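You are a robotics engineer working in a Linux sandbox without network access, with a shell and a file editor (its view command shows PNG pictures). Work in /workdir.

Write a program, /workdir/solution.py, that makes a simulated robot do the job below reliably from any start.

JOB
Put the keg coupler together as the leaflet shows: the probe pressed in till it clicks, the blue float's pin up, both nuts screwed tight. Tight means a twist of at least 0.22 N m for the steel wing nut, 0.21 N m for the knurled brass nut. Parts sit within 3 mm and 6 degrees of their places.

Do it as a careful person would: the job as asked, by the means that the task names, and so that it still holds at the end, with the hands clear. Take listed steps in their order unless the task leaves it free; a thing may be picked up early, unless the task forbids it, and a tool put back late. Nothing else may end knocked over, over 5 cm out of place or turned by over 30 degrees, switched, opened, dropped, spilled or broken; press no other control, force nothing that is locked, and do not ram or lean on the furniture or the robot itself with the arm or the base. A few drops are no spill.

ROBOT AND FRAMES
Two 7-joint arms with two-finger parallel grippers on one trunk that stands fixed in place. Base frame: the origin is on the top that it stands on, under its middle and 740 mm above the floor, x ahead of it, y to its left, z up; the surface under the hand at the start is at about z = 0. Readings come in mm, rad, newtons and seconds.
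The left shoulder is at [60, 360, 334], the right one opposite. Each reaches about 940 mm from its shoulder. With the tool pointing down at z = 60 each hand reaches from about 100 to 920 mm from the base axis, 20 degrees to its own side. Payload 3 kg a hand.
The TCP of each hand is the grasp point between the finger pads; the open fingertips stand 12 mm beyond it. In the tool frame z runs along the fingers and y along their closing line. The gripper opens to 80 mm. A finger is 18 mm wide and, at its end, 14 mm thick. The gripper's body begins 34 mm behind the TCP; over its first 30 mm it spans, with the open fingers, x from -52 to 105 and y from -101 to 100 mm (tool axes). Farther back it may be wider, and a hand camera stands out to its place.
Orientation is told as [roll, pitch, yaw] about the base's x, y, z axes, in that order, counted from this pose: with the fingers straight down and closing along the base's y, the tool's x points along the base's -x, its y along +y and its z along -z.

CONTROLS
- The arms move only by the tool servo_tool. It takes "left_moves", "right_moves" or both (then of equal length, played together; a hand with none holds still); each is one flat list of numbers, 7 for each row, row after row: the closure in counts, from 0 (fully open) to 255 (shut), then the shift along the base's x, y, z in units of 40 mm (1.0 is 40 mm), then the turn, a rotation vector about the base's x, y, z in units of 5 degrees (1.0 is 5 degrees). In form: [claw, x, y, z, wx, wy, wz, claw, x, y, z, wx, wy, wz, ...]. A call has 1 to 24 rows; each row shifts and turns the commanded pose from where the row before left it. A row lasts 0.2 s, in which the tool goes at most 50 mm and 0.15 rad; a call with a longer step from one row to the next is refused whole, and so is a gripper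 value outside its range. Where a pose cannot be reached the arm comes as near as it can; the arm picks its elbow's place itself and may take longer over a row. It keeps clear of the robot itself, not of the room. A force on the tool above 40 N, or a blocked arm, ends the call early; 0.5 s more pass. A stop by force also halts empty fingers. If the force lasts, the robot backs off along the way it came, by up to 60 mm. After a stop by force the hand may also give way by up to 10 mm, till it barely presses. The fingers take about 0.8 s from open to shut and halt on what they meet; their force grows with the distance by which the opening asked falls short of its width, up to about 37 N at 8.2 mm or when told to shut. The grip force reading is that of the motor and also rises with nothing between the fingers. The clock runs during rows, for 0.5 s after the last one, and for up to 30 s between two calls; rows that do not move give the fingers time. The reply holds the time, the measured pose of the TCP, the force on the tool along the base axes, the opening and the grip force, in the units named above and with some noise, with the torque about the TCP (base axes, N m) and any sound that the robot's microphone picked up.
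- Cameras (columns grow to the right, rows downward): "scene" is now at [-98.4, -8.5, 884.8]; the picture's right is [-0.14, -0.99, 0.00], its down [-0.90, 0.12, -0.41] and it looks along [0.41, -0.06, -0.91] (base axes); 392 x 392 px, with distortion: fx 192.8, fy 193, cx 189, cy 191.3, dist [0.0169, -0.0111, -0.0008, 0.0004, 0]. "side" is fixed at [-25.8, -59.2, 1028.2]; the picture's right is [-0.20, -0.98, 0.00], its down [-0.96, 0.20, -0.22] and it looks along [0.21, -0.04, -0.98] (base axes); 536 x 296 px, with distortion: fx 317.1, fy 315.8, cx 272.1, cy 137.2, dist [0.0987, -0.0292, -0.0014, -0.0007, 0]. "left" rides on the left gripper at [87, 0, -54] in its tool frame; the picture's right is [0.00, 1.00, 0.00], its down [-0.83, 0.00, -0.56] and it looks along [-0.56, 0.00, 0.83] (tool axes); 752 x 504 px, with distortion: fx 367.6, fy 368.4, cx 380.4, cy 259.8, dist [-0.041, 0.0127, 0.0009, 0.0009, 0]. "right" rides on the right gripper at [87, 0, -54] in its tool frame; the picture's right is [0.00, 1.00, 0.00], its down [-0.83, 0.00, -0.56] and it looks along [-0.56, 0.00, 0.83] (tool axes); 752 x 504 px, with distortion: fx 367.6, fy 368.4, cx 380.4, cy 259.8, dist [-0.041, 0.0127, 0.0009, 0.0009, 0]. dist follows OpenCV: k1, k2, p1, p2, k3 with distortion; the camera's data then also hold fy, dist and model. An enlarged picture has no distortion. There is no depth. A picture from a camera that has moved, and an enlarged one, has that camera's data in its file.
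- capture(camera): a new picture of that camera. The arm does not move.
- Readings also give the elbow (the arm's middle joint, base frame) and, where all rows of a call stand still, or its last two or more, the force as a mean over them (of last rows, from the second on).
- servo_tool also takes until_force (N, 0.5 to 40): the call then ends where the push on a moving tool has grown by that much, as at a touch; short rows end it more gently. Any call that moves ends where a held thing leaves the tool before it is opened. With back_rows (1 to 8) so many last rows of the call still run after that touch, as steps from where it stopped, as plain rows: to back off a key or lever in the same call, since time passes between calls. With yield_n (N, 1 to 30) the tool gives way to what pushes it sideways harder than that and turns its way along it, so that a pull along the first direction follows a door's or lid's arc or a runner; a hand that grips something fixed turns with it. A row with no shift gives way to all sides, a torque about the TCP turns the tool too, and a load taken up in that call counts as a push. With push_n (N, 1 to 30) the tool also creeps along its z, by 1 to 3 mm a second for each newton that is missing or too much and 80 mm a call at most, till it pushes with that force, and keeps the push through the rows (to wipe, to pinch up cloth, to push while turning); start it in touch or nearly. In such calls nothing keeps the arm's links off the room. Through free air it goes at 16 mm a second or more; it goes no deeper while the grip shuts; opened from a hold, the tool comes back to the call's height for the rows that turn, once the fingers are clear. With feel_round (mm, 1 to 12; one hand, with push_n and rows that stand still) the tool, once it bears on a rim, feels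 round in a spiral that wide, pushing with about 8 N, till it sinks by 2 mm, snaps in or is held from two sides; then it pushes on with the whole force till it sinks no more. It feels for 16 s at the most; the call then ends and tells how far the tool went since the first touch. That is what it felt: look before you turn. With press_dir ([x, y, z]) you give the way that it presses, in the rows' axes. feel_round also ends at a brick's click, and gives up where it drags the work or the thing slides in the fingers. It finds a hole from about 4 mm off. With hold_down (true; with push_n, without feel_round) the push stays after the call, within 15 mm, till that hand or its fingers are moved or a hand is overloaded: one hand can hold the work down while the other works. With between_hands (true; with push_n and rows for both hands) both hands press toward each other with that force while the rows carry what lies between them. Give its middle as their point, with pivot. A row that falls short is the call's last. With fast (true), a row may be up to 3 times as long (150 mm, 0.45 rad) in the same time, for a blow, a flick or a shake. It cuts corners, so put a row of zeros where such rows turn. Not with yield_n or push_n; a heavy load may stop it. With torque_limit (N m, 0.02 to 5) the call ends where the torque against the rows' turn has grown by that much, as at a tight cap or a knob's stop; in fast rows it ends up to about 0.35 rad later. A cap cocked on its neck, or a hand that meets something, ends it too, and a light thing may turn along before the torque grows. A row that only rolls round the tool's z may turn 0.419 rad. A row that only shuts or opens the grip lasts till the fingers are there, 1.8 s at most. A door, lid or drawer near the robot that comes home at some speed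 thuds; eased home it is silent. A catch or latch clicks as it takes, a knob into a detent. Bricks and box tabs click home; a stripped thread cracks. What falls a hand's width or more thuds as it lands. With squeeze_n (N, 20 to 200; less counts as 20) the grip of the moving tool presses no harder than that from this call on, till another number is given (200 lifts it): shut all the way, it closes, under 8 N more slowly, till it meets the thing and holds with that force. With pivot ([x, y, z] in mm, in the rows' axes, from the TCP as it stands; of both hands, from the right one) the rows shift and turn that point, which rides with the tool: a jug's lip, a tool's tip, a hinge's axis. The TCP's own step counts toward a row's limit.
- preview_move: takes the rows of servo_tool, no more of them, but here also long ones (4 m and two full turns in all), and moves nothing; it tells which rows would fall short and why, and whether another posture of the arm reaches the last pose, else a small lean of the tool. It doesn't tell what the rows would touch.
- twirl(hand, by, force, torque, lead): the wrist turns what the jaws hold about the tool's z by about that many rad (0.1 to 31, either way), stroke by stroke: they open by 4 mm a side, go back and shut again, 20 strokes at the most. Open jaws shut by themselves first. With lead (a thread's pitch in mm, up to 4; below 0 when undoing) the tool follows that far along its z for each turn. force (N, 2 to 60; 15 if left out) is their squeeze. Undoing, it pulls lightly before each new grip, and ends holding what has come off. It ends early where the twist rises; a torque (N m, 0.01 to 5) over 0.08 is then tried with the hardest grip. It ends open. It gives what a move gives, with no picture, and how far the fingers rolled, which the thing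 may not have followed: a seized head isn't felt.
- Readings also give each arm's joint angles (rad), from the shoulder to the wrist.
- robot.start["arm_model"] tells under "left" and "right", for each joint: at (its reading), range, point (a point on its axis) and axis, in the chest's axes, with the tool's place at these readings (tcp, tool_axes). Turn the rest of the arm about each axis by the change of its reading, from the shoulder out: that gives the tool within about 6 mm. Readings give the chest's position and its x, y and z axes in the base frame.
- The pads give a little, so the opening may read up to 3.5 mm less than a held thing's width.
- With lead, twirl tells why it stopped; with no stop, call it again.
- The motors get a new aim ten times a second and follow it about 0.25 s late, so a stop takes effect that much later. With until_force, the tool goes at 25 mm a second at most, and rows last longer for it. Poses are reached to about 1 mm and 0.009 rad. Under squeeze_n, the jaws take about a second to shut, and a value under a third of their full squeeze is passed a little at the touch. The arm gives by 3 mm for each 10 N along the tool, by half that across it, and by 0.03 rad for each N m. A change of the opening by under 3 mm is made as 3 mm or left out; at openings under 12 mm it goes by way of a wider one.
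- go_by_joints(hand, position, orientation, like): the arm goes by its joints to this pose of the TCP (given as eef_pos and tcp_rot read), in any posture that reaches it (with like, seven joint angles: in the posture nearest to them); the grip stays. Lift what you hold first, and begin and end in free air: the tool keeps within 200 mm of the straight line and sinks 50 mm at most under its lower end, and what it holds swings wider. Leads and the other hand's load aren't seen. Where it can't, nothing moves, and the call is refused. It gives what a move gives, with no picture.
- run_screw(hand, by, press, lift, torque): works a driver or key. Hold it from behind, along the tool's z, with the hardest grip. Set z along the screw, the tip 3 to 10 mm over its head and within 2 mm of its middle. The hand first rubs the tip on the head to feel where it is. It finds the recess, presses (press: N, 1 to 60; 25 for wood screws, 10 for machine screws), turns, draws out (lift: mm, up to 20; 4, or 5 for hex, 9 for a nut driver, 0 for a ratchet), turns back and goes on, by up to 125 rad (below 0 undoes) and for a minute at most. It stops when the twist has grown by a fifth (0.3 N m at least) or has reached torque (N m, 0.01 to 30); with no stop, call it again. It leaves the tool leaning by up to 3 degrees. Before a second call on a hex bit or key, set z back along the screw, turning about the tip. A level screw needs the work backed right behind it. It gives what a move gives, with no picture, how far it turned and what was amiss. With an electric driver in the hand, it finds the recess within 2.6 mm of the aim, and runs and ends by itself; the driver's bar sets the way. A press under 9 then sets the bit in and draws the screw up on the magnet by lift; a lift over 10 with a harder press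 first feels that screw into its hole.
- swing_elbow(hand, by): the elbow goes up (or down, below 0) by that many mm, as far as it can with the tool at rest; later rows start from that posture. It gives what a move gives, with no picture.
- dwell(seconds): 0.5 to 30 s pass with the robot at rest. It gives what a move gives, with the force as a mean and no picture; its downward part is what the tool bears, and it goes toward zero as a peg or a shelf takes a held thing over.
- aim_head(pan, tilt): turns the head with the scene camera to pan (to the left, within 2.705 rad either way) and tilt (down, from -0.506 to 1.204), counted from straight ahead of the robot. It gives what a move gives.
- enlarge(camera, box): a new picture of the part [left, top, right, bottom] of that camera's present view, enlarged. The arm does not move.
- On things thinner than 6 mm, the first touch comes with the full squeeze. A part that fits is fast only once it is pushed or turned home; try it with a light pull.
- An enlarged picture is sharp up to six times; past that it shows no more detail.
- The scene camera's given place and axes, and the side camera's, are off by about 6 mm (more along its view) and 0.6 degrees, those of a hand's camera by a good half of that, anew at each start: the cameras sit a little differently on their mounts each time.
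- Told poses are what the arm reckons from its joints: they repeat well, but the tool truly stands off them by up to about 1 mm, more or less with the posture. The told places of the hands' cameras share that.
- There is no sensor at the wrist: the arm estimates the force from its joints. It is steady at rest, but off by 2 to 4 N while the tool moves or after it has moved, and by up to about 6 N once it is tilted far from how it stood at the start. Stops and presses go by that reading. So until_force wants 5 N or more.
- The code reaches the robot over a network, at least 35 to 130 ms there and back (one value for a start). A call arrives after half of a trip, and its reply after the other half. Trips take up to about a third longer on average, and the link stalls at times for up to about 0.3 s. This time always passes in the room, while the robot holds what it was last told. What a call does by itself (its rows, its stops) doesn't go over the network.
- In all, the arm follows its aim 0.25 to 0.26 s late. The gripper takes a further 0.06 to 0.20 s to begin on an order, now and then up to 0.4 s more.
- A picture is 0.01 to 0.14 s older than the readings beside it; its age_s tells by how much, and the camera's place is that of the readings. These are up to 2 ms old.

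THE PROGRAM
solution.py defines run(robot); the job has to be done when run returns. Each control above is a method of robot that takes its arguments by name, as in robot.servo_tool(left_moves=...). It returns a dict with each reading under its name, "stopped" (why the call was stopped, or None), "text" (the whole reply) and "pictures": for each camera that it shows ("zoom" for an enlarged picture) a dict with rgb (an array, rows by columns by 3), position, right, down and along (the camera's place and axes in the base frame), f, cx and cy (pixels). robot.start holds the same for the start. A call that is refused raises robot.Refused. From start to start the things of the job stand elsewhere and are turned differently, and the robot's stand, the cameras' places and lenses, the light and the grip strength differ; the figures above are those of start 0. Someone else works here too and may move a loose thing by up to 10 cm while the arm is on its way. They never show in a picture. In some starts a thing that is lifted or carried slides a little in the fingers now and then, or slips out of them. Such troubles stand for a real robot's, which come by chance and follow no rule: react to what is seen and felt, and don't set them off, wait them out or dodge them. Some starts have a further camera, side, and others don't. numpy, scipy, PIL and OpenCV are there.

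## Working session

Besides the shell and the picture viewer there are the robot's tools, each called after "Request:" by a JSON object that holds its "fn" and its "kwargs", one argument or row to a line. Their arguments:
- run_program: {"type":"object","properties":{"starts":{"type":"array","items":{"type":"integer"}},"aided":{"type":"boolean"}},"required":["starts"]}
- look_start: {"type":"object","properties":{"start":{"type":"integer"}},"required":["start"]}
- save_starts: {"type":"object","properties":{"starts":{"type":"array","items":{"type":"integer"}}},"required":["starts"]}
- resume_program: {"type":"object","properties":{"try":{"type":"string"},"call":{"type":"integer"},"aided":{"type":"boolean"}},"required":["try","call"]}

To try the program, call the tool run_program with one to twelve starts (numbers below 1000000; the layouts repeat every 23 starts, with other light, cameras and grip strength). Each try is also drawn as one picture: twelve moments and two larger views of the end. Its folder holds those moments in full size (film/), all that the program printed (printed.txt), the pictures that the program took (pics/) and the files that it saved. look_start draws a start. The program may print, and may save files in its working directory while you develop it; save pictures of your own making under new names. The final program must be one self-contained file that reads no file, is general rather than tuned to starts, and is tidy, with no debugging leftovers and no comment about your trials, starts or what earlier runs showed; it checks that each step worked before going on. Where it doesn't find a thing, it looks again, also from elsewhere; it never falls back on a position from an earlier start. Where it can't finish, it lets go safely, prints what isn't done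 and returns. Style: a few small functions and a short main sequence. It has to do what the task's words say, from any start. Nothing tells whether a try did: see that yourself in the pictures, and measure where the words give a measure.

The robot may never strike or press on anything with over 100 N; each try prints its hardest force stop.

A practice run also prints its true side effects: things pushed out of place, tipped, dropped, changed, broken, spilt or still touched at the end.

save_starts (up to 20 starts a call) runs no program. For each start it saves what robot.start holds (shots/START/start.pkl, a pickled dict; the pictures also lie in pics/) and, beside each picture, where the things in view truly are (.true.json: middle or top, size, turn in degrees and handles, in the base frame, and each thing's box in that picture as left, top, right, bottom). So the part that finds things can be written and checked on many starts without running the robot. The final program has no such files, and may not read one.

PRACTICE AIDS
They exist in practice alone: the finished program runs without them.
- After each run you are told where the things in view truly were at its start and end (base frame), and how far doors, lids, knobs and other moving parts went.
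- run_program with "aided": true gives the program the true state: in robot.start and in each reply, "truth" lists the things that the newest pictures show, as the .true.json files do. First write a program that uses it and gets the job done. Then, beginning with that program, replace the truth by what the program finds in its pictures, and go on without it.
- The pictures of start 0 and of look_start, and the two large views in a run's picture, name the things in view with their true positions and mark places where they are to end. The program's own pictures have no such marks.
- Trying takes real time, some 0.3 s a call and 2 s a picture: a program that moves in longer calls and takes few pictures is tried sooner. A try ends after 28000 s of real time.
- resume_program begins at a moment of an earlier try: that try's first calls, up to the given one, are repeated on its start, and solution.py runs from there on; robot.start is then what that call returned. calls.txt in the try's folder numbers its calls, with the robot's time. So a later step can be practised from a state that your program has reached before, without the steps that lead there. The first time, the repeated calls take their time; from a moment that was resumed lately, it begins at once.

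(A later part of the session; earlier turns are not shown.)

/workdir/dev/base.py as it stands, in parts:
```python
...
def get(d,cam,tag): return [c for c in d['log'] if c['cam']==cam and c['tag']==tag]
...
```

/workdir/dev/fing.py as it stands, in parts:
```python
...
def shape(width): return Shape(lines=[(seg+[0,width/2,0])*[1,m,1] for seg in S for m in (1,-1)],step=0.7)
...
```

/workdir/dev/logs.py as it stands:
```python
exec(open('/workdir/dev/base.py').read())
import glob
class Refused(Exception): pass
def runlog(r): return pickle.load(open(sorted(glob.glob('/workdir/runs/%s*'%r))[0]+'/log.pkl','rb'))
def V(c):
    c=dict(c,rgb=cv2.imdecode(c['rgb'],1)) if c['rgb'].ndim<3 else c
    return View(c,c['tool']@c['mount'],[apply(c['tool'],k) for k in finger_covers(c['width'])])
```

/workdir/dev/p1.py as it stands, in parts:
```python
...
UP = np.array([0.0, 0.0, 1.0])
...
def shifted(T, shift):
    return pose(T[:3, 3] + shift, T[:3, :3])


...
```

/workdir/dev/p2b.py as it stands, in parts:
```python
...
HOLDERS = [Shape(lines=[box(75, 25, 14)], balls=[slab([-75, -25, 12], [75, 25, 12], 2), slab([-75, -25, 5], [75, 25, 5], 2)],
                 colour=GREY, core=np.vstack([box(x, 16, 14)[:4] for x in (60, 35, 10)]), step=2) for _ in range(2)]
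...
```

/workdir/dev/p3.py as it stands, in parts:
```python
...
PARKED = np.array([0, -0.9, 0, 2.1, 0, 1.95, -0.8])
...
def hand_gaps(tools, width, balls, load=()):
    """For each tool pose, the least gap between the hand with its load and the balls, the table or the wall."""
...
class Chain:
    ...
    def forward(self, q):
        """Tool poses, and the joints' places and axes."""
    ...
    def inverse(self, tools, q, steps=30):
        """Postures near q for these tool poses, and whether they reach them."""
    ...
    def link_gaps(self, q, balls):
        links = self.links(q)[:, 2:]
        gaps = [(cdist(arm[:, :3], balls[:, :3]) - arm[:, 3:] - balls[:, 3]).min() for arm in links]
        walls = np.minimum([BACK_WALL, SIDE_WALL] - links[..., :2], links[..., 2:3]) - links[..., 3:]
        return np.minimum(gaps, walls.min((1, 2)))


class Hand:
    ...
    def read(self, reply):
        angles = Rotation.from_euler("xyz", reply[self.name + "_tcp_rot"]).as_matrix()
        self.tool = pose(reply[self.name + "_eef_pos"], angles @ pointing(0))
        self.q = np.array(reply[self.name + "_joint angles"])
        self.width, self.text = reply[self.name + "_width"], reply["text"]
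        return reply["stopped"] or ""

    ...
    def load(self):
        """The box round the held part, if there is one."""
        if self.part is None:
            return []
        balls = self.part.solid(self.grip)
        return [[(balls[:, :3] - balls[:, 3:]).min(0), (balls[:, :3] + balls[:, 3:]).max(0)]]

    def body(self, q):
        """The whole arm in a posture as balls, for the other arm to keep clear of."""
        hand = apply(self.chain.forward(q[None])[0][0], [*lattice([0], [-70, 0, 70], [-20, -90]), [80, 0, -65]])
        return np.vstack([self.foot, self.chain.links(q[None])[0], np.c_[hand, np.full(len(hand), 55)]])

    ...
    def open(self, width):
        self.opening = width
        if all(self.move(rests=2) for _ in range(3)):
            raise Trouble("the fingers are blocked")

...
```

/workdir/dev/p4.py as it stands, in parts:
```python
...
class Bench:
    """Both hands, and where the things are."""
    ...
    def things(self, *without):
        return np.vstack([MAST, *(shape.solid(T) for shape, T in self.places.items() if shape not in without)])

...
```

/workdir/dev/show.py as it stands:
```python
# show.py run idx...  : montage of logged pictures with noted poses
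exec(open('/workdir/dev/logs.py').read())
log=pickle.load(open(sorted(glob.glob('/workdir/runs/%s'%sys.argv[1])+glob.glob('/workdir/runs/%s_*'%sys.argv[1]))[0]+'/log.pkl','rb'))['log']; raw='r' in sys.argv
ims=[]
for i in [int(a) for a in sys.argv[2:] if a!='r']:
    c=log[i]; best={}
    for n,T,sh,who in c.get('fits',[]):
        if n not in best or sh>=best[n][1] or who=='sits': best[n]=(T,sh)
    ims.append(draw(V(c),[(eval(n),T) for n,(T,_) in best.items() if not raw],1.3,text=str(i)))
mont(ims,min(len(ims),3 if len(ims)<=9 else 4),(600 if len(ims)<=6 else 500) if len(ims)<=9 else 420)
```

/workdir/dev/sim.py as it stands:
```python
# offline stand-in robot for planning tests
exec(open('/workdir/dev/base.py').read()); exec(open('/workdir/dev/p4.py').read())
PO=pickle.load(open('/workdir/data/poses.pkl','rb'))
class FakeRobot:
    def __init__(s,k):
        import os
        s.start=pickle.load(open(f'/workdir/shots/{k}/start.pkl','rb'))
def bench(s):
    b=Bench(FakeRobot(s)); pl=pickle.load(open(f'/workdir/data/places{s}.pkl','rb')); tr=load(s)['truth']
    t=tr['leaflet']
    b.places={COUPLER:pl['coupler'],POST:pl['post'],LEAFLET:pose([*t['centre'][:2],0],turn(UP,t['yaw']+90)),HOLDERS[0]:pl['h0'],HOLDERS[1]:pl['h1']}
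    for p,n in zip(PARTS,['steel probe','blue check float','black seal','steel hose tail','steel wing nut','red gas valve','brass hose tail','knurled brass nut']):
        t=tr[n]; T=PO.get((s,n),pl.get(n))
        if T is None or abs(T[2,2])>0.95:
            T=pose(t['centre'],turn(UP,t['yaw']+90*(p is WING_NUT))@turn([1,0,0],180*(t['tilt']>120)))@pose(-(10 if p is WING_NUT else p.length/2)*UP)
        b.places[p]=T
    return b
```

```bash
cd /workdir/runs/036_start126; grep -v "find_part\|hardest" notes.txt | sed -n '/STEP mount VALVE/,$p' | cut -c1-330 | head -50; grep -h "leant on" ../036_*/moves.txt | head
```

```text
[114 c415] STEP mount VALVE t 698.7
[114 c417] plan take L 3.17 [180.2  -0.2  27.4][ 0.  0. -1.] w 33.0 t 0.0
[116 c425] take loc VALVE [179.1  -1.2   1. ][0. 0. 1.] d[-1.2 -1.   0.1] v2 0.71 p0.93 err[ 0.1 -1.2  1. ] tilt0
[117 c432] grip VALVE L [ 0.5  0.  27.5][-0. -0. -1.] d[ 0.9 -0.2  1.5] bias 0 w 16.9 [0.4, 0.4] err[ 0.9 -0.9  1.7] tilt0
[117 c432] plan put L 4.41 [ 330.3 -111.5  105.5][-0. -0. -1.] w 26.9 t 0
[117 c433] EVENT travel<go<approach heard: thud
[119 c439] check_base fit PORT [ 330.1 -111.6    1.2][0.   0.01 1.  ] d[ 0.1 -0.   1.2] v2 0.58 p0.88 
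[120 c440] TROUBLE it is not properly in the fingers
[120 c440] grip VALVE L [ 0.5  0.  27.5][-0. -0. -1.] d[0. 0. 0.] bias 0 w 16.6 [0.01, 0.02] err[329.5   7.7 134. ] tilt66
[120 c440] RETRY mount VALVE t 734.8
[120 c441] plan lay L 2.33 [380.2 179.6  28. ][ 0.  0. -1.] w 30.6 t 0
[122 c457] sits fit VALVE.crown [ 333.1 -111.5   76. ][0.09 0.09 0.99] d[2.5 0.1 1.1] v2 0.01 p0.00 err[333.    8.4  79.9] tilt66
[122 c457] NOT SEATED VALVE
[127 c469] plan take L 29.0 [  15.8 -119.9   15.3][-0.74  0.24 -0.63] w 41.51 t -31.02
[128 c475] take loc VALVE [  -6.7 -121.8    2.6][0.89 0.21 0.41] d[-0.  -0.5 -0.3] v1 0.66 p0.62 err[ 1.2 -0.7  0.7] tilt66
[129 c482] TROUBLE it is not properly in the fingers
[129 c482] grip VALVE L [ 5.4  0.  25.4][-0.26  0.   -0.97] d[0. 0. 0.] bias 0 w 16.6 [0.01, 0.04] err[ 48.3 -16.4  40.4] tilt66
[129 c482] RETRY mount VALVE t 808.0
[129 c484] plan lay L 1.7 [381.3 179.5  26.4][-0.24  0.09 -0.97] w 30.6 t 0
[130 c501] sits fit VALVE.crown [ 332.  -116.2   80.7][ 0.09 -0.1   0.99] d[ 2.3 -4.8  5.5] v1 0.02 p0.00 err[337.9  -4.2  84.6] tilt66
[130 c501] NOT SEATED VALVE
[150 c532] plan take R 16.45 [  -2.9 -110.7   18.5][ 0.14  0.31 -0.94] w 33.0 t 0.0
[150 c539] REFUSED go_by_joints travel<go<approach it found no way there; nothing moved right [ -10.36 -127.94   70.14] [ 0.55 -0.47  2.06  2.94  2.31  0.09 -0.81] from [ 0.02 -0.9  -0.01  2.1  -0.01  1.95 -0.79] [ 1.37 -0.01  1.17  2.94  1.94  0.63 -0.13]
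[150 c540] REFUSED go_by_joints travel<go<approach it found no way there; nothing moved right [ -10.36 -127.94   70.14] [ 0.55 -0.47  2.06  2.94  2.31  0.09 -0.81] from [ 0.02 -0.9  -0.01  2.1  -0.01  1.95 -0.79] [ 1.1  -0.18  1.75  2.77  2.02  0.41 -0.27]
[150 c541] REFUSED go_by_joints travel<go<approach it found no way there; nothing moved right [ -10.36 -127.94   70.14] [ 0.55 -0.47  2.06  2.94  2.31  0.09 -0.81] from [ 0.02 -0.9  -0.01  2.1  -0.01  1.95 -0.79] [ 0.73 -0.34  2.06  2.93  2.02  0.04 -0.7 ]
[150 c542] REFUSED go_by_joints travel<go<approach it found no way there; nothing moved right [ -10.36 -127.94   70.14] [ 0.55 -0.47  2.06  2.94  2.31  0.09 -0.81] from [ 0.02 -0.9  -0.01  2.1  -0.01  1.95 -0.79] [ 0.74 -0.42  2.03  2.74  2.15 -0.07 -0.7 ]
[150 c543] REFUSED go_by_joints travel<go<approach it found no way there; nothing moved right [ -10.36 -127.94   70.14] [ 0.55 -0.47  2.06  2.94  2.31  0.09 -0.81] from [ 0.02 -0.9  -0.01  2.1  -0.01  1.95 -0.79] [ 0.77 -0.43  1.97  2.72  2.28  0.17 -0.86]
[150 c543] TROUBLE the robot finds no way for the right arm
[150 c543] RETRY mount VALVE t 927.3
[150 c546] POSTURE off 0.5 travel<go<park
[150 c550] POSTURE off 1.46 travel<go<park
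[150 c551] POSTURE off 1.81 travel<go<park
[152 c563] sits fit VALVE.crown [ 330.4 -112.    72.5][0.03 0.1  0.99] d[ 0.8  0.9 -1.9] v2 0.01 p0.00 err[335.7   1.9  76.5] tilt66
[152 c563] NOT SEATED VALVE
[157 c575] plan take R 20.45 [  -2.  -110.    17.9][ 0.14  0.31 -0.94] w 33.0 t 0.0
[157 c577] TROUBLE no free way for the right arm
[157 c577] RETRY mount VALVE t 1008.0
[159 c589] sits fit VALVE.crown [ 329.4 -112.    72. ][0.08 0.08 0.99] d[ 0.4  0.3 -2.9] v2 0.01 p0.00 err[335.2   1.8  76. ] tilt66
[159 c589] NOT SEATED VALVE
[164 c601] plan take R 22.17 [  -1.2 -107.    19.1][ 0.02  0.23 -0.97] w 35.02 t 18.03
[164 c604] REFUSED go_by_joints travel<go<approach it found no way there; nothing moved right [ 162.85 -348.6   677.55] [ 1.16 -1.06 -0.16  1.83 -0.19  2.39  0.66] from [ 0.02 -0.9  -0.01  2.1  -0.    1.95 -0.79] [ 0.72 -0.48 -0.13  1.88 -0.05  1.93  0.61]
[164 c610] POSTURE off 0.3 travel<go<approach
[166 c619] take loc VALVE [  -8.7 -121.4    2.9][0.36 0.84 0.41] d[-1.1  0.3  0.7] v2 0.74 p0.79 err[-0.1 -0.   1. ] tilt66
[167 c626] grip VALVE R [19.8  3.3 12.4][-0.98 -0.16 -0.16] d[0.2 2.4 0.3] bias -0.93 w 16.9 [0.26, 0.26] err[ 0.3  0.7 -0.1] tilt66
[167 c626] plan put R 7.76 [ 333.4 -119.7  104.7][-0.32  0.93 -0.16] w 26.9 t 0
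[167 c626] REFUSED go_by_joints travel<go<approach it found no way there; nothing moved right [ -76.51 -150.84   94.06] [ 0.91 -0.36  1.92  2.93  2.26 -0.05 -1.77] from [ 0.02 -0.9  -0.01  2.1  -0.    1.95 -0.79] [ 0.4  -0.22  1.92  2.93  2.26  0.03 -1.39]
[167 c626] TROUBLE no free way for the right arm
[167 c626] RETRY mount VALVE t 1121.8
[167 c628] plan lay R 3.68 [418.  166.8  20.2][-0.13  0.22 -0.97] w 30.9 t 0
[167 c628] TROUBLE no free way for the right arm
```

```bash
cd /workdir/runs; for d in 036_start1{15,16,17,18,19,20,21,22,23,24,25}; do echo "== $d $(grep -c find_part $d/notes.txt) $(grep END $d/notes.txt | cut -c1-60)"; grep -B2 "TROUBLE\|REFUSED\|NOT SEATED\|POSTURE" $d/notes.txt | grep -v "find_part\|hardest" | cut -c1-260; done
```

```text
== 036_start115 20 [94 c700] END real 1600.09 cpu 150.71 robot 1138.9 {'servo_t
[84 c468] STEP mount BRASS_NUT t 772.5
[84 c470] plan take L 2.9 [ 238.5 -128.1   20.9][ 0.  0. -1.] w 45.0 t 0.0
[84 c471] POSTURE off 0.16 travel<go<approach
== 036_start116 22 [97 c793] END real 1951.97 cpu 187.42 robot 1351.1 {'servo_t
[20 c46] plan take L 46.52 [145.1 236.   15.5][ 0.1   0.63 -0.77] w 49.0 t 30.0
[22 c55] take loc PROBE [123.4 212.6  10.4][0.63 0.77 0.07] d[-1.   0.1  0.4] v2 0.71 p0.92 err[-0.9 -0.1  0.2] tilt86
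[22 c58] TROUBLE something is in the way of the fingers
--
[30 c90] grip PROBE R [20.6 -0.4 -1.5][-0.96  0.01  0.28] d[-0.1  0.  -0.2] bias 0.51 w 19.0 [0.53, 0.52] err[-0.9 -0.3  0.4] tilt86
[30 c90] plan lay R 3.16 [ 300.8 -247.4   16.3][-0.34  0.12 -0.93] w 33.0 t 0
[30 c93] POSTURE off 0.15 travel<go<approach
--
[38 c155] STEP mount FLOAT t 313.3
[38 c157] plan take R 1.61 [332.6 271.3  20.7][ 0.  0. -1.] w 25.4 t 0.0
[38 c158] POSTURE off 0.24 travel<go<park
== 036_start117 25 [107 c833] END real 1919.57 cpu 203.75 robot 1358.7 {'servo_
[26 c89] grip PROBE R [72.8 -0.1  6.8][-1.   -0.   -0.05] d[-0.  -0.3 -0. ] bias 0.06 w 21.3 [0.65, 0.65] err[ 0.8 -0.4  0.3] tilt86
[26 c89] plan put R 8.28 [328.  -48.1 117.6][ 0.8  -0.6  -0.05] w 31.3 t 0
[26 c89] POSTURE off 0.6 travel<go<approach
[26 c90] EVENT travel<go<approach stopped (right hand): the held thing left the tool; the commanded pose is now the measured one
[26 c90] TROUBLE the right arm was stopped on its way
[26 c90] RETRY mount PROBE t 171.9
[28 c104] sits fit PROBE.crown [336.5 -43.5  40.7][-0.02 -0.03  1.  ] d[ 1.2  1.2 -1.3] v2 0.14 p0.87 err[ 124.5 -154.7   69.7] tilt86
[28 c104] NOT SEATED PROBE
--
[42 c182] STEP mount FLOAT t 338.7
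[42 c184] plan take L 1.79 [427.   92.1  20.6][ 0.  0. -1.] w 25.4 t 0.0
[42 c185] POSTURE off 0.17 travel<go<approach
--
[45 c199] grip FLOAT L [-0.1 -0.1 22. ][-0.01  0.   -1.  ] d[ 0.  -0.3  0. ] bias -1.19 w 10.1 [0.27, 0.27] err[-0.  -0.2  0.8] tilt0
[45 c199] plan put L 5.01 [330.2 -49.5 140. ][ 0.01 -0.01 -1.  ] w 20.1 t 0
[45 c199] POSTURE off 0.16 travel<go<approach
--
[76 c421] STEP mount VALVE t 715.5
[76 c423] plan take R 32.18 [231.9 -40.   15. ][ 0.35 -0.68 -0.64] w 33.0 t 0.0
[76 c424] POSTURE off 0.19 travel<go<park
--
[86 c477] grip VALVE L [-14.2  -2.6  18.7][ 0.8   0.12 -0.59] d[ 0.3 -1.9  0.4] bias -1.12 w 18.2 [0.38, 0.37] err[0.6 1.2 0. ] tilt66
[86 c477] plan put L 5.61 [ 332.5 -116.3  106.7][-0.22  0.78 -0.59] w 28.2 t 0
[86 c477] POSTURE off 0.18 travel<go<approach
== 036_start118 20 [94 c650] END real 1552.47 cpu 138.43 robot 1090.2 {'servo_t
[48 c204] insert SEAL entry 125.29 depth 124.0 off [0.3 0.6] foot 123.67 calls 4
[50 c217] sits fit SEAL [330.2 -50.4 123.3][-0.08  0.07  0.99] d[-0.  -0.   0.2] v2 0.52 p0.95 err[ 0.  -0.2  0.7] tilt7
[50 c217] NOT SEATED SEAL
--
[62 c283] grip WING_NUT L [-4.4 -0.1 17.2][ 0.34 -0.   -0.94] d[-0.1  0.2 -0.2] bias 0.27 w 29.0 [0.49, 0.5] err[ 0.2  0.  -0.6] tilt0
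[62 c283] plan put L 1.97 [327.5 -50.3 141.7][ 0.34  0.07 -0.94] w 39.0 t 0
[62 c285] POSTURE off 0.17 travel<go<approach
--
[92 c509] STEP tighten BRASS_NUT t 835.2
[92 c511] plan tighten L 11.88 [ 330.7 -110.4  105. ][ 0.  0. -1.] w 44 t 90
[92 c512] POSTURE off 0.18 travel<go<approach
== 036_start119 20 [88 c652] END real 1471.07 cpu 126.08 robot 1046.8 {'servo_t
[24 c67] grip PROBE L [-77.9  -0.4   8.6][ 1.    0.01 -0.07] d[ 0.  -0.1  0. ] bias -0.16 w 21.4 [0.61, 0.61] err[-0.3 -0.2 -0. ] tilt0
[24 c75] insert PROBE entry 96.0 depth 41.5 off [-0.2 -0.1] foot 41.3 calls 8
[24 c79] POSTURE off 0.18 travel<go<approach
--
[28 c101] STEP mount FLOAT t 185.9
[28 c103] plan take L 2.8 [484.3  54.6  22.4][ 0.  0. -1.] w 25.4 t 0.0
[28 c104] POSTURE off 0.26 travel<go<approach
--
[35 c136] STEP mount SEAL t 232.4
[35 c138] plan take R 1.9 [317.3 179.2  41. ][ 0.  0. -1.] w 32.0 t 0.0
[35 c139] REFUSED go_by_joints travel<go<park it found no way there; nothing moved left [183.89 284.33 650.9 ] [-0.05 -1.26  0.17  2.14  0.11  1.89 -0.86] from [ 0.3  -0.53  0.21  2.23  0.    1.25 -1.51] [ 0.02 -0.9  -0.01  2.1  -0.01  1.95 -0.79]
--
[52 c226] grip STEEL_TAIL L [-0.1  0.1 32.9][ 0.  0. -1.] d[-0. -0. -0.] bias 0.4 w 8.9 [0.46, 0.46] err[-0.3  0.5  1.1] tilt0
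[52 c230] insert STEEL_TAIL entry 127.72 depth 123.0 off [ 0.2 -0.2] foot 123.47 calls 4
[52 c233] POSTURE off 0.16 travel<go<approach
== 036_start120 91 [125 c723] END real 1813.5 cpu 242.88 robot 1231.7 {'servo_t
[47 c204] take loc STEEL_TAIL [ 313.6 -280.1   21.9][0. 0. 1.] d[-1.4 -0.7  1.1] v2 0.54 p0.64 err[-0.4 -0.1  0.9] tilt0
[47 c210] EVENT move<take<mount stopped in row 3 (left hand): the held thing left the tool; the commanded pose is now the measured one
[47 c210] TROUBLE stopped in row 3 (left hand): the held thing left the tool; the commanded pose is now the measured one
--
[98 c401] EVENT move<screw<wind stopped in row 19 (left hand): the torque grew by the amount asked; the commanded pose is now the measured one
[98 c407] EVENT move<screw<wind stopped in row 4 (left hand): the torque grew by the amount asked; the commanded pose is now the measured one
[98 c410] POSTURE off 0.36 travel<go<approach
== 036_start121 56 [103 c645] END real 1595.13 cpu 172.73 robot 1094.0 {'servo_
[58 c212] grip STEEL_TAIL L [ 0.2  0.  33.7][-0. -0. -1.] d[ 0.  -0.1  0. ] bias 0.25 w 8.7 [0.47, 0.47] err[-0.5  0.2  1.1] tilt0
[58 c212] plan put L 0.29 [329.9 -50.3 159.7][-0. -0. -1.] w 18.7 t 0
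[58 c213] POSTURE off 0.25 travel<go<approach
--
[71 c283] STEP tighten WING_NUT t 456.8
[71 c285] plan tighten L 7.39 [329.6 -50.1 136.5][ 0.  0. -1.] w 76 t 180
[71 c287] POSTURE off 0.17 travel<go<approach
--
[78 c368] plan take R 23.49 [364.6   0.3  34.4][-0.33 -0.07 -0.94] w 26.0 t 0.0
[78 c370] POSTURE off 0.2 travel<go<approach
== 036_start122 23 [93 c689] END real 1560.82 cpu 152.08 robot 1085.3 {'servo_t
[79 c431] plan take L 4.1 [445.  -69.9  16.4][ 0.  0. -1.] w 45.0 t 0.0
[80 c436] take loc BRASS_NUT [446.5 -73.6  -2.6][0. 0. 1.] d[ 1.5 -3.7 -0. ] v1 0.22 p0.54 err[ 3.5 -3.6 -2.9] tilt0
[80 c436] TROUBLE it is not where it was
== 036_start123 101 [132 c706] END real 1895.2 cpu 316.21 robot 1225.5 {'servo_t
== 036_start124 20 [87 c641] END real 1491.26 cpu 136.24 robot 1023.0 {'servo_t
[60 c316] EVENT move<screw<wind stopped in row 13 (right hand): the torque grew by the amount asked; the commanded pose is now the measured one
[60 c322] EVENT move<screw<wind stopped in row 5 (right hand): the torque grew by the amount asked; the commanded pose is now the measured one
[60 c326] POSTURE off 0.17 travel<go<approach
== 036_start125 59 [116 c694] END real 1955.14 cpu 268.74 robot 1209.5 {'servo_
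[46 c92] grip PROBE L [70.3  0.4 23. ][-0.96 -0.01 -0.27] d[0.1 0.  0. ] bias -0.19 w 21.6 [0.53, 0.53] err[-0.3  0.  -0.1] tilt1
[46 c100] insert PROBE entry 96.0 depth 41.5 off [0.  0.1] foot 41.59 calls 8
[46 c105] POSTURE off 0.15 travel<go<approach
--
[74 c260] plan take R 1.97 [159.  105.5  19.3][ 0.  0. -1.] w 44.0 t 0.0
[76 c270] take loc WING_NUT [159.9 101.7   1.3][0. 0. 1.] d[ 0.9 -3.8 -0. ] v2 0.03 p0.08 err[-33.1  48.7   0. ] tilt0
[76 c270] TROUBLE it is not where it was
--
[81 c285] plan take R 2.27 [193.1  51.8  18.9][ 0.  0. -1.] w 44.0 t 0.0
[81 c288] POSTURE off 0.2 travel<go<approach
--
[87 c310] grip WING_NUT R [-0.5 -0.1 17.5][-0. -0. -1.] d[0. 0. 0.] bias -0.76 w 28.9 [0.43, 0.43] err[ 0.1 -0.1 -0.5] tilt0
[87 c318] insert WING_NUT entry 167.5 depth 121.0 off [0.1 0.4] foot 121.79 calls 8
[87 c325] POSTURE off 0.21 travel<go<approach
```

```bash
cd /workdir/dev; cat > state.py <<'E'
exec(open('/workdir/dev/sim.py').read())
SH={k:v for k,v in list(globals().items()) if isinstance(v,Shape)}; SH.update(H0=HOLDERS[0],H1=HOLDERS[1])
def state(run,call,qs=None):
    b=Bench(FakeRobot(0)); d=pickle.load(open('/workdir/runs/%s/c%d.pkl'%(run,call),'rb'))
    b.places={SH[k]:v for k,v in d['places'].items()}; b.fitted={SH[k] for k in d['fitted']}
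    for k,(h,e) in enumerate(zip(b.hands,d['hands'])):
        h.__dict__.update(e); h.part=SH.get(h.part); h.width=h.opening; h.q=np.array(PARKED if not qs or qs[k] is None else qs[k]); h.tool=h.chain.forward(h.q[None])[0][0]
    return b
E
cat > /tmp/s.py <<'E'
exec(open('/workdir/dev/state.py').read())
b=state('036_start126',626,[None,[0.4,-0.22,1.92,2.93,2.26,0.03,-1.39]]); h=b.hands[1]
print(h.chain.low,h.chain.high,h.tool)
balls=np.vstack([b.things(),b.hands[0].body(PARKED)])
for up in range(0,400,40):
    T=shifted(h.tool,up*UP); q,r=h.chain.inverse(T[None],h.q[None])
    print(up,r,q,hand_gaps([T],h.width,np.vstack([balls,h.foot]),h.load()),h.chain.link_gaps(q,balls))
E
OMP_NUM_THREADS=1 python3 /tmp/s.py; python3 show.py 036_start126 127 128 164 166; ls ../runs/036_start126/film
```

```text
[-2.76 -1.63 -2.76  0.2  -2.76 -0.48 -3.55] [2.76 1.63 2.76 2.94 2.76 3.02 1.98] [[  -0.09   -1.      0.03   -3.2 ]
 [  -0.97    0.1     0.24 -121.35]
 [  -0.24   -0.     -0.97   77.46]
 [   0.      0.      0.      1.  ]]
0 [ True] [[ 0.4  -0.22  1.92  2.93  2.26  0.03 -1.39]] [24.55] [49.27]
40 [ True] [[ 1.37 -0.1   0.72  2.83  2.76 -0.2  -2.17]] [25.43] [-5.99]
80 [ True] [[-0.22  0.33  2.45  2.92  2.22 -0.48 -1.55]] [26.46] [27.31]
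120 [False] [[-0.64  0.36  2.76  2.82  2.59 -0.48 -2.01]] [25.79] [-1.14]
160 [False] [[-0.71  0.46  2.76  2.76  2.67 -0.48 -2.14]] [25.] [11.51]
200 [False] [[-0.78  0.53  2.76  2.68  2.74 -0.48 -2.24]] [24.6] [30.19]
240 [False] [[-0.83  0.59  2.76  2.59  2.76 -0.48 -2.32]] [30.67] [34.94]
280 [False] [[-0.83  0.64  2.76  2.49  2.76 -0.48 -2.36]] [40.06] [33.02]
320 [False] [[-0.81  0.67  2.76  2.37  2.76 -0.48 -2.39]] [57.86] [37.87]
360 [False] [[-0.79  0.69  2.76  2.24  2.76 -0.48 -2.41]] [60.] [46.35]
00_0s.png
01_65s.png
02_106s.png
03_154s.png
04_217s.png
05_310s.png
06_428s.png
07_591s.png
08_818s.png
09_963s.png
10_1150s.png
11_1322s.png
```

View /tmp/m.png

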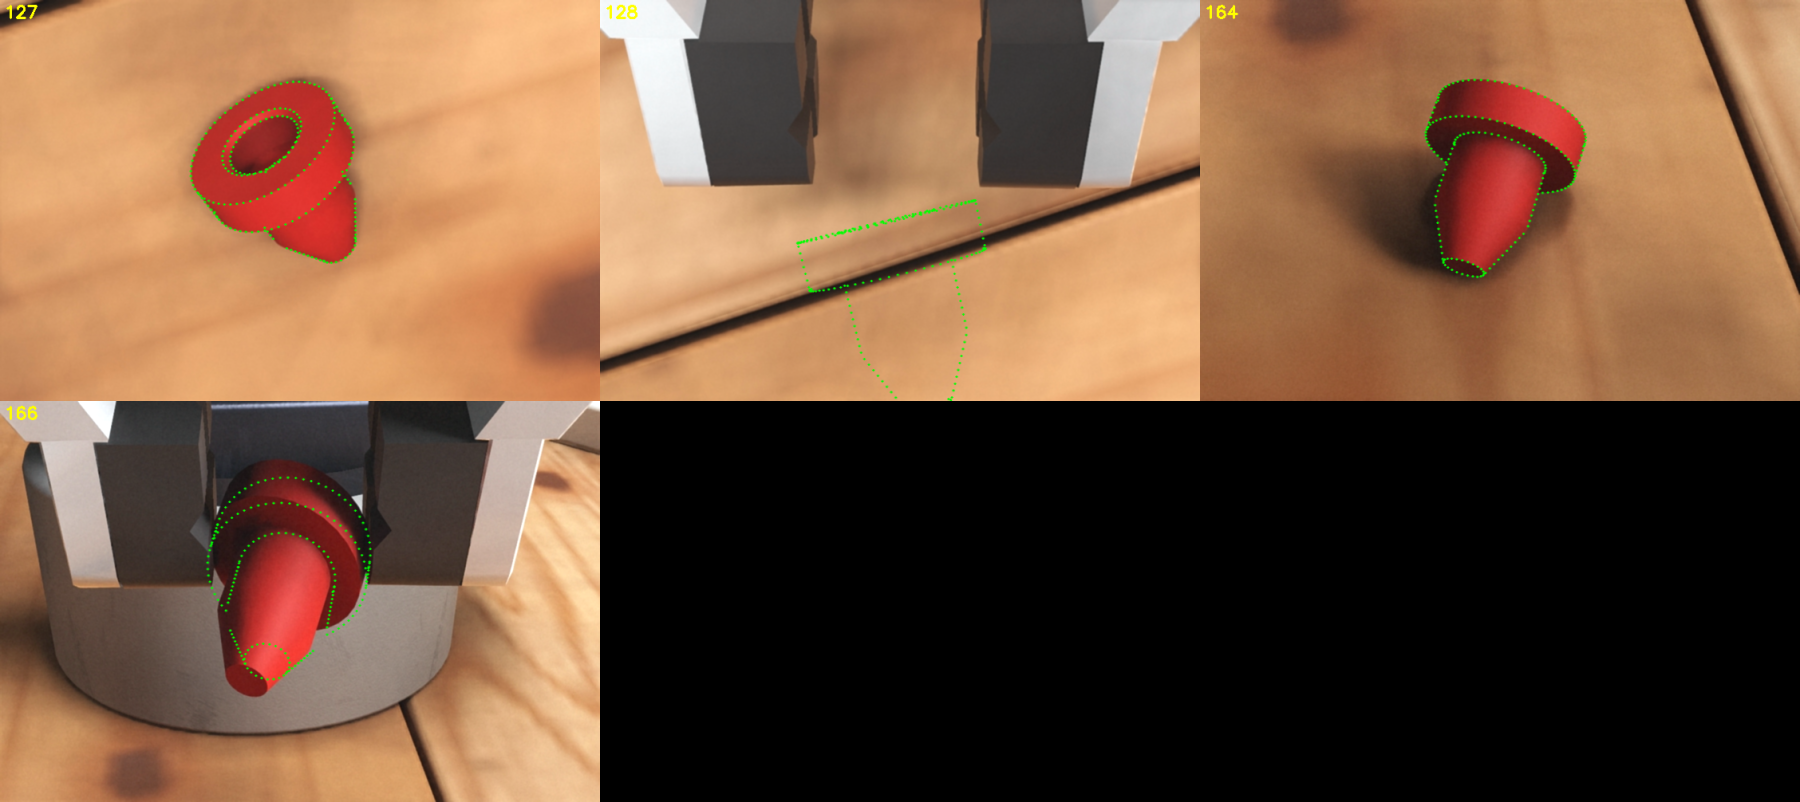

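View /workdir/runs/036_start126/film.png

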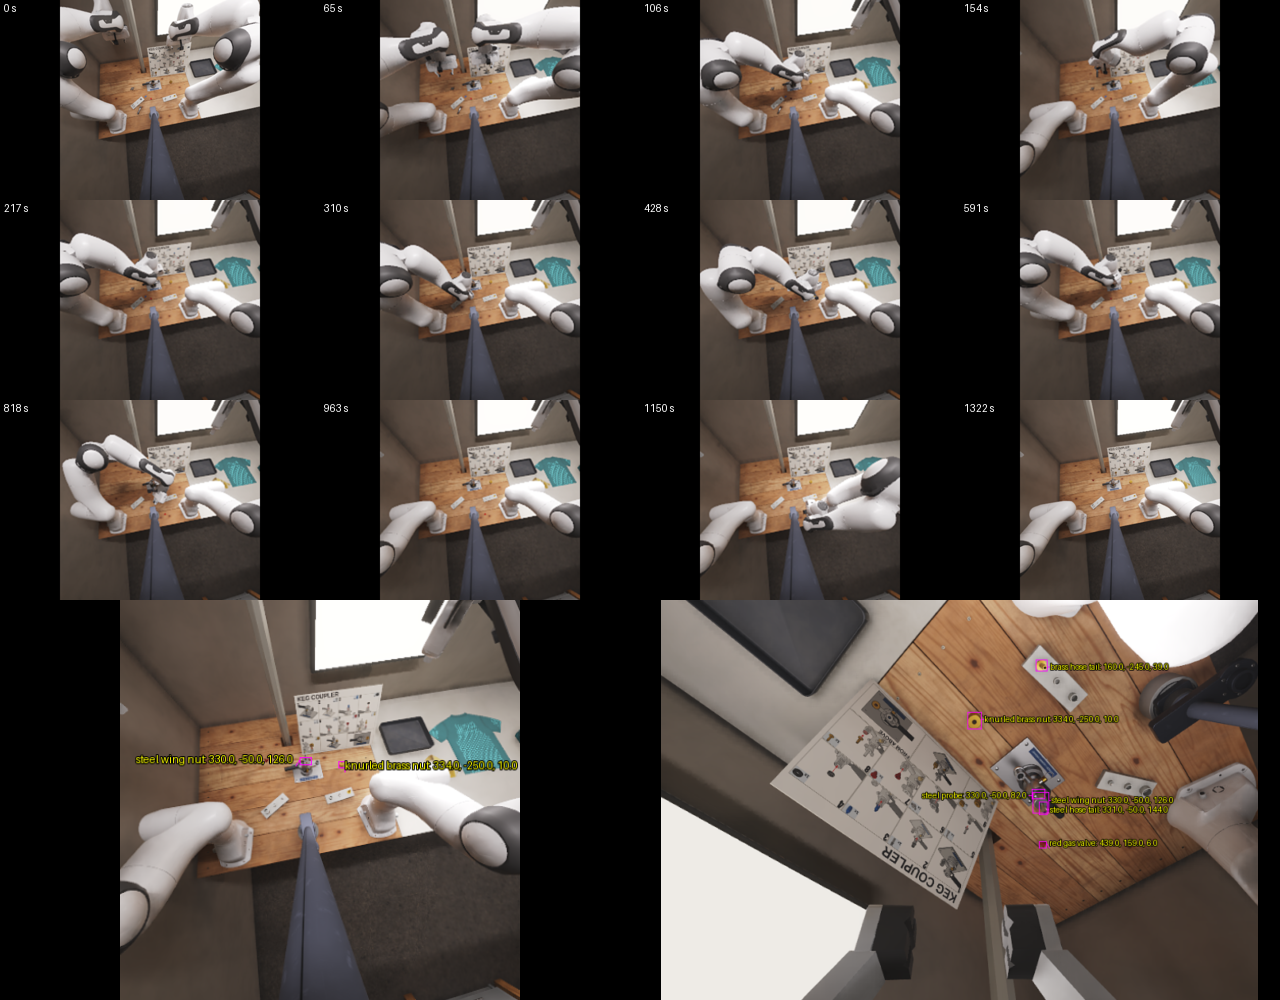

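```bash
cd /workdir/runs; sed -n '/^c5[3-9] /p' 036_start116/moves.txt | cut -c1-220; sed -n '/^c\(8[6-9]\|9[01]\) /p' 036_start117/moves.txt | cut -c1-220; grep -v hardest 036_start122/notes.txt | sed -n '/c431/,/c475/p' | cut -c1-200; cd ../dev;  OMP_NUM_THREADS=1 python3 show.py 036_start122 79 84 85; cp /tmp/m.png /tmp/m1.png;  OMP_NUM_THREADS=1 python3 show.py 036_start116 20 21; python3 -c "
import cv2,numpy as np
a,b=cv2.imread('/tmp/m1.png'),cv2.imread('/tmp/m.png'); b=cv2.copyMakeBorder(b,0,0,0,a.shape[1]-b.shape[1],0); cv2.imwrite('/tmp/m.png',np.vstack([a,b]))"
```

```text
c53 117 r1.0 move<examine<take l [139.0, 200.9, 57.8] w49.9 g0.0 F[0.6, 2.7, -1.6] Mz0.02 
c55 119 r1.1 move<examine<take l [139.2, 200.4, 57.4] w49.9 g0.1 F[1.1, 1.8, -2.6] Mz0.2 
c56 122 r1.2 move<take<mount l [140.7, 219.7, 34.9] w49.9 g0.1 F[1.0, 0.8, -1.6] Mz0.4 
c57 123 r1.1 move<take<mount l [143.6, 229.4, 23.3] w49.9 g0.0 F[0.0, -2.0, 4.3] Mz0.05 
c58 124 r1.1 move<take<mount l [143.6, 229.8, 22.6] w49.9 g0.1 F[-0.5, 0.4, 2.4] Mz0.13 stopped in row 3 (left hand): the force on the tool changed by as much as was asked; the commanded pose now lies on the row's line, 
c59 126 r0.8 move<recover<attempt l [143.6, 230.4, 23.4] w49.9 g0.1 F[1.3, 0.0, 2.7] Mz0.25 
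c86 167 r1.0 move<<genexpr><open r [176.7, 57.8, 18.7] w21.3 g35.1 F[-0.3, 0.1, 1.3] Mz0.08 
c87 168 r0.8 move<take<mount r [176.5, 57.7, 23.6] w21.3 g34.9 F[-0.5, 1.3, -1.2] Mz0.0 
c88 169 r1.3 move<take<mount r [177.7, 56.7, 79.6] w21.3 g35.2 F[-0.7, -0.7, -0.4] Mz-0.01 
c90 172 r2.8 travel<go<approach r [236.4, 96.1, 119.1] w0.0 g26.9 F[-0.8, -0.6, 0.9] Mz0.06 stopped (right hand): the held thing left the tool; the commanded pose is now the measured one
c91 173 r0.8 move<recover<attempt l [277.9, 360.3, 603.3] w32.9 g0.0 F[-1.8, -1.2, 1.3] Mz-0.02 
[79 c431] plan take L 4.1 [445.  -69.9  16.4][ 0.  0. -1.] w 45.0 t 0.0
[80 c436] take loc BRASS_NUT [446.5 -73.6  -2.6][0. 0. 1.] d[ 1.5 -3.7 -0. ] v1 0.22 p0.54 err[ 3.5 -3.6 -2.9] tilt0
[80 c436] TROUBLE it is not where it was
[80 c436] RETRY mount BRASS_NUT t 693.2
[85 c453] find_part loc BRASS_NUT [443.7 -70.5   2.1][0. 0. 1.] d[ 0.8  1.1 -0.1] v1 0.7 p0.67 err[ 0.7 -0.5  1.8] tilt0
[85 c453] find_part loc BRASS_NUT [444.3 -70.2  19.5][ 0. -0. -1.] d[1.3 1.4 0. ] v1 0.48 p0.75 err[ 1.3 -0.2 -0.2] tilt0
[85 c453] find_part loc BRASS_NUT [435.3 -69.2  15.2][ 0.97  0.23 -0.02] d[ 1.8  4.6 -0.5] v1 0.23 p0.75 err[1.8 3.  5. ] tilt0
[85 c453] plan take L 5.84 [443.7 -70.5  21.1][ 0.  0. -1.] w 45.0 t 0.0
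[86 c462] take loc BRASS_NUT [444.2 -70.6   2. ][0. 0. 1.] d[ 0.5 -0.1 -0.1] v1 0.49 p0.57 err[ 1.2 -0.6  1.7] tilt0
[87 c469] grip BRASS_NUT L [-0.2 -0.  19.7][ 0.  0. -1.] d[0.2 0.2 0.3] bias 0.44 w 30.4 [0.62, 0.62] err[ 1.  -0.2  1.8] tilt0
[87 c469] plan put L 1.6 [ 329.9 -109.8  110.2][-0. -0. -1.] w 40.4 t 0
[89 c476] check_base fit BRASS_TAIL.crown [ 330.1 -109.8   91.7][ 0. -0.  1.] d[ 0.5 -0.1  0.1] v2 0.4 p0.34 err[ 0.2 -0.8  1.5] tilt0
[90 c477] grip BRASS_NUT L [-0.2  0.  19.7][-0.  0. -1.] d[0. 0. 0.] bias 0.45 w 30.4 [0.47, 0.47] err[ 1.  -0.5  1.8] tilt0
[90 c502] insert BRASS_NUT entry 129.22 depth 87.5 off [ 0.7 -0.7] foot 89.43 calls 25
[91 c509] sits fit BRASS_NUT [ 330.8 -110.2   88.6][-0.01  0.    1.  ] d[ 0.5 -0.7  1.1] v1 0.47 p0.43 err[ 0.8 -1.2  1.4] tilt0
[91 c509] STEP tighten BRASS_NUT t 802.6
[91 c511] plan tighten L 12.47 [ 330.3 -110.2  105. ][ 0.  0. -1.] w 44 t 60
[91 c560] EVENT wind<tighten<attempt fingers rolled: 0.297 | strokes: 1
[91 c602] EVENT wind<tighten<attempt fingers rolled: 0.297 | strokes: 1
[91 c644] EVENT wind<tighten<attempt fingers rolled: 0.0 | strokes: 2 | stopped: the twist at the wrist rose to the torque asked for
[91 c668] EVENT move<screw<wind stopped in row 3 (left hand): the torque grew by the amount asked; the commanded pose is now the measured one
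[91 c674] EVENT wind<tighten<attempt fingers rolled: 0.017 | strokes: 2 | stopped: the twist at the wrist rose to the torque asked for
[93 c684] sits fit BRASS_NUT [ 330.2 -110.4   82.7][0. 0. 1.] d[-0. -0.  0.] v2 0.5 p0.62 err[ 0.3 -0.4  0.5] tilt0
[93 c684] STEP finish t 1076.6
[93 c689] END real 1560.82 cpu 152.08 robot 1085.3 {'servo_tool': [487.0, 718.0], 'go_by_joints': [105.0, 141.0], 'capture': [8.0, 8.0], 'enlarge': [85.0, 108.0], 'twirl': [4.0, 49.0]}
```

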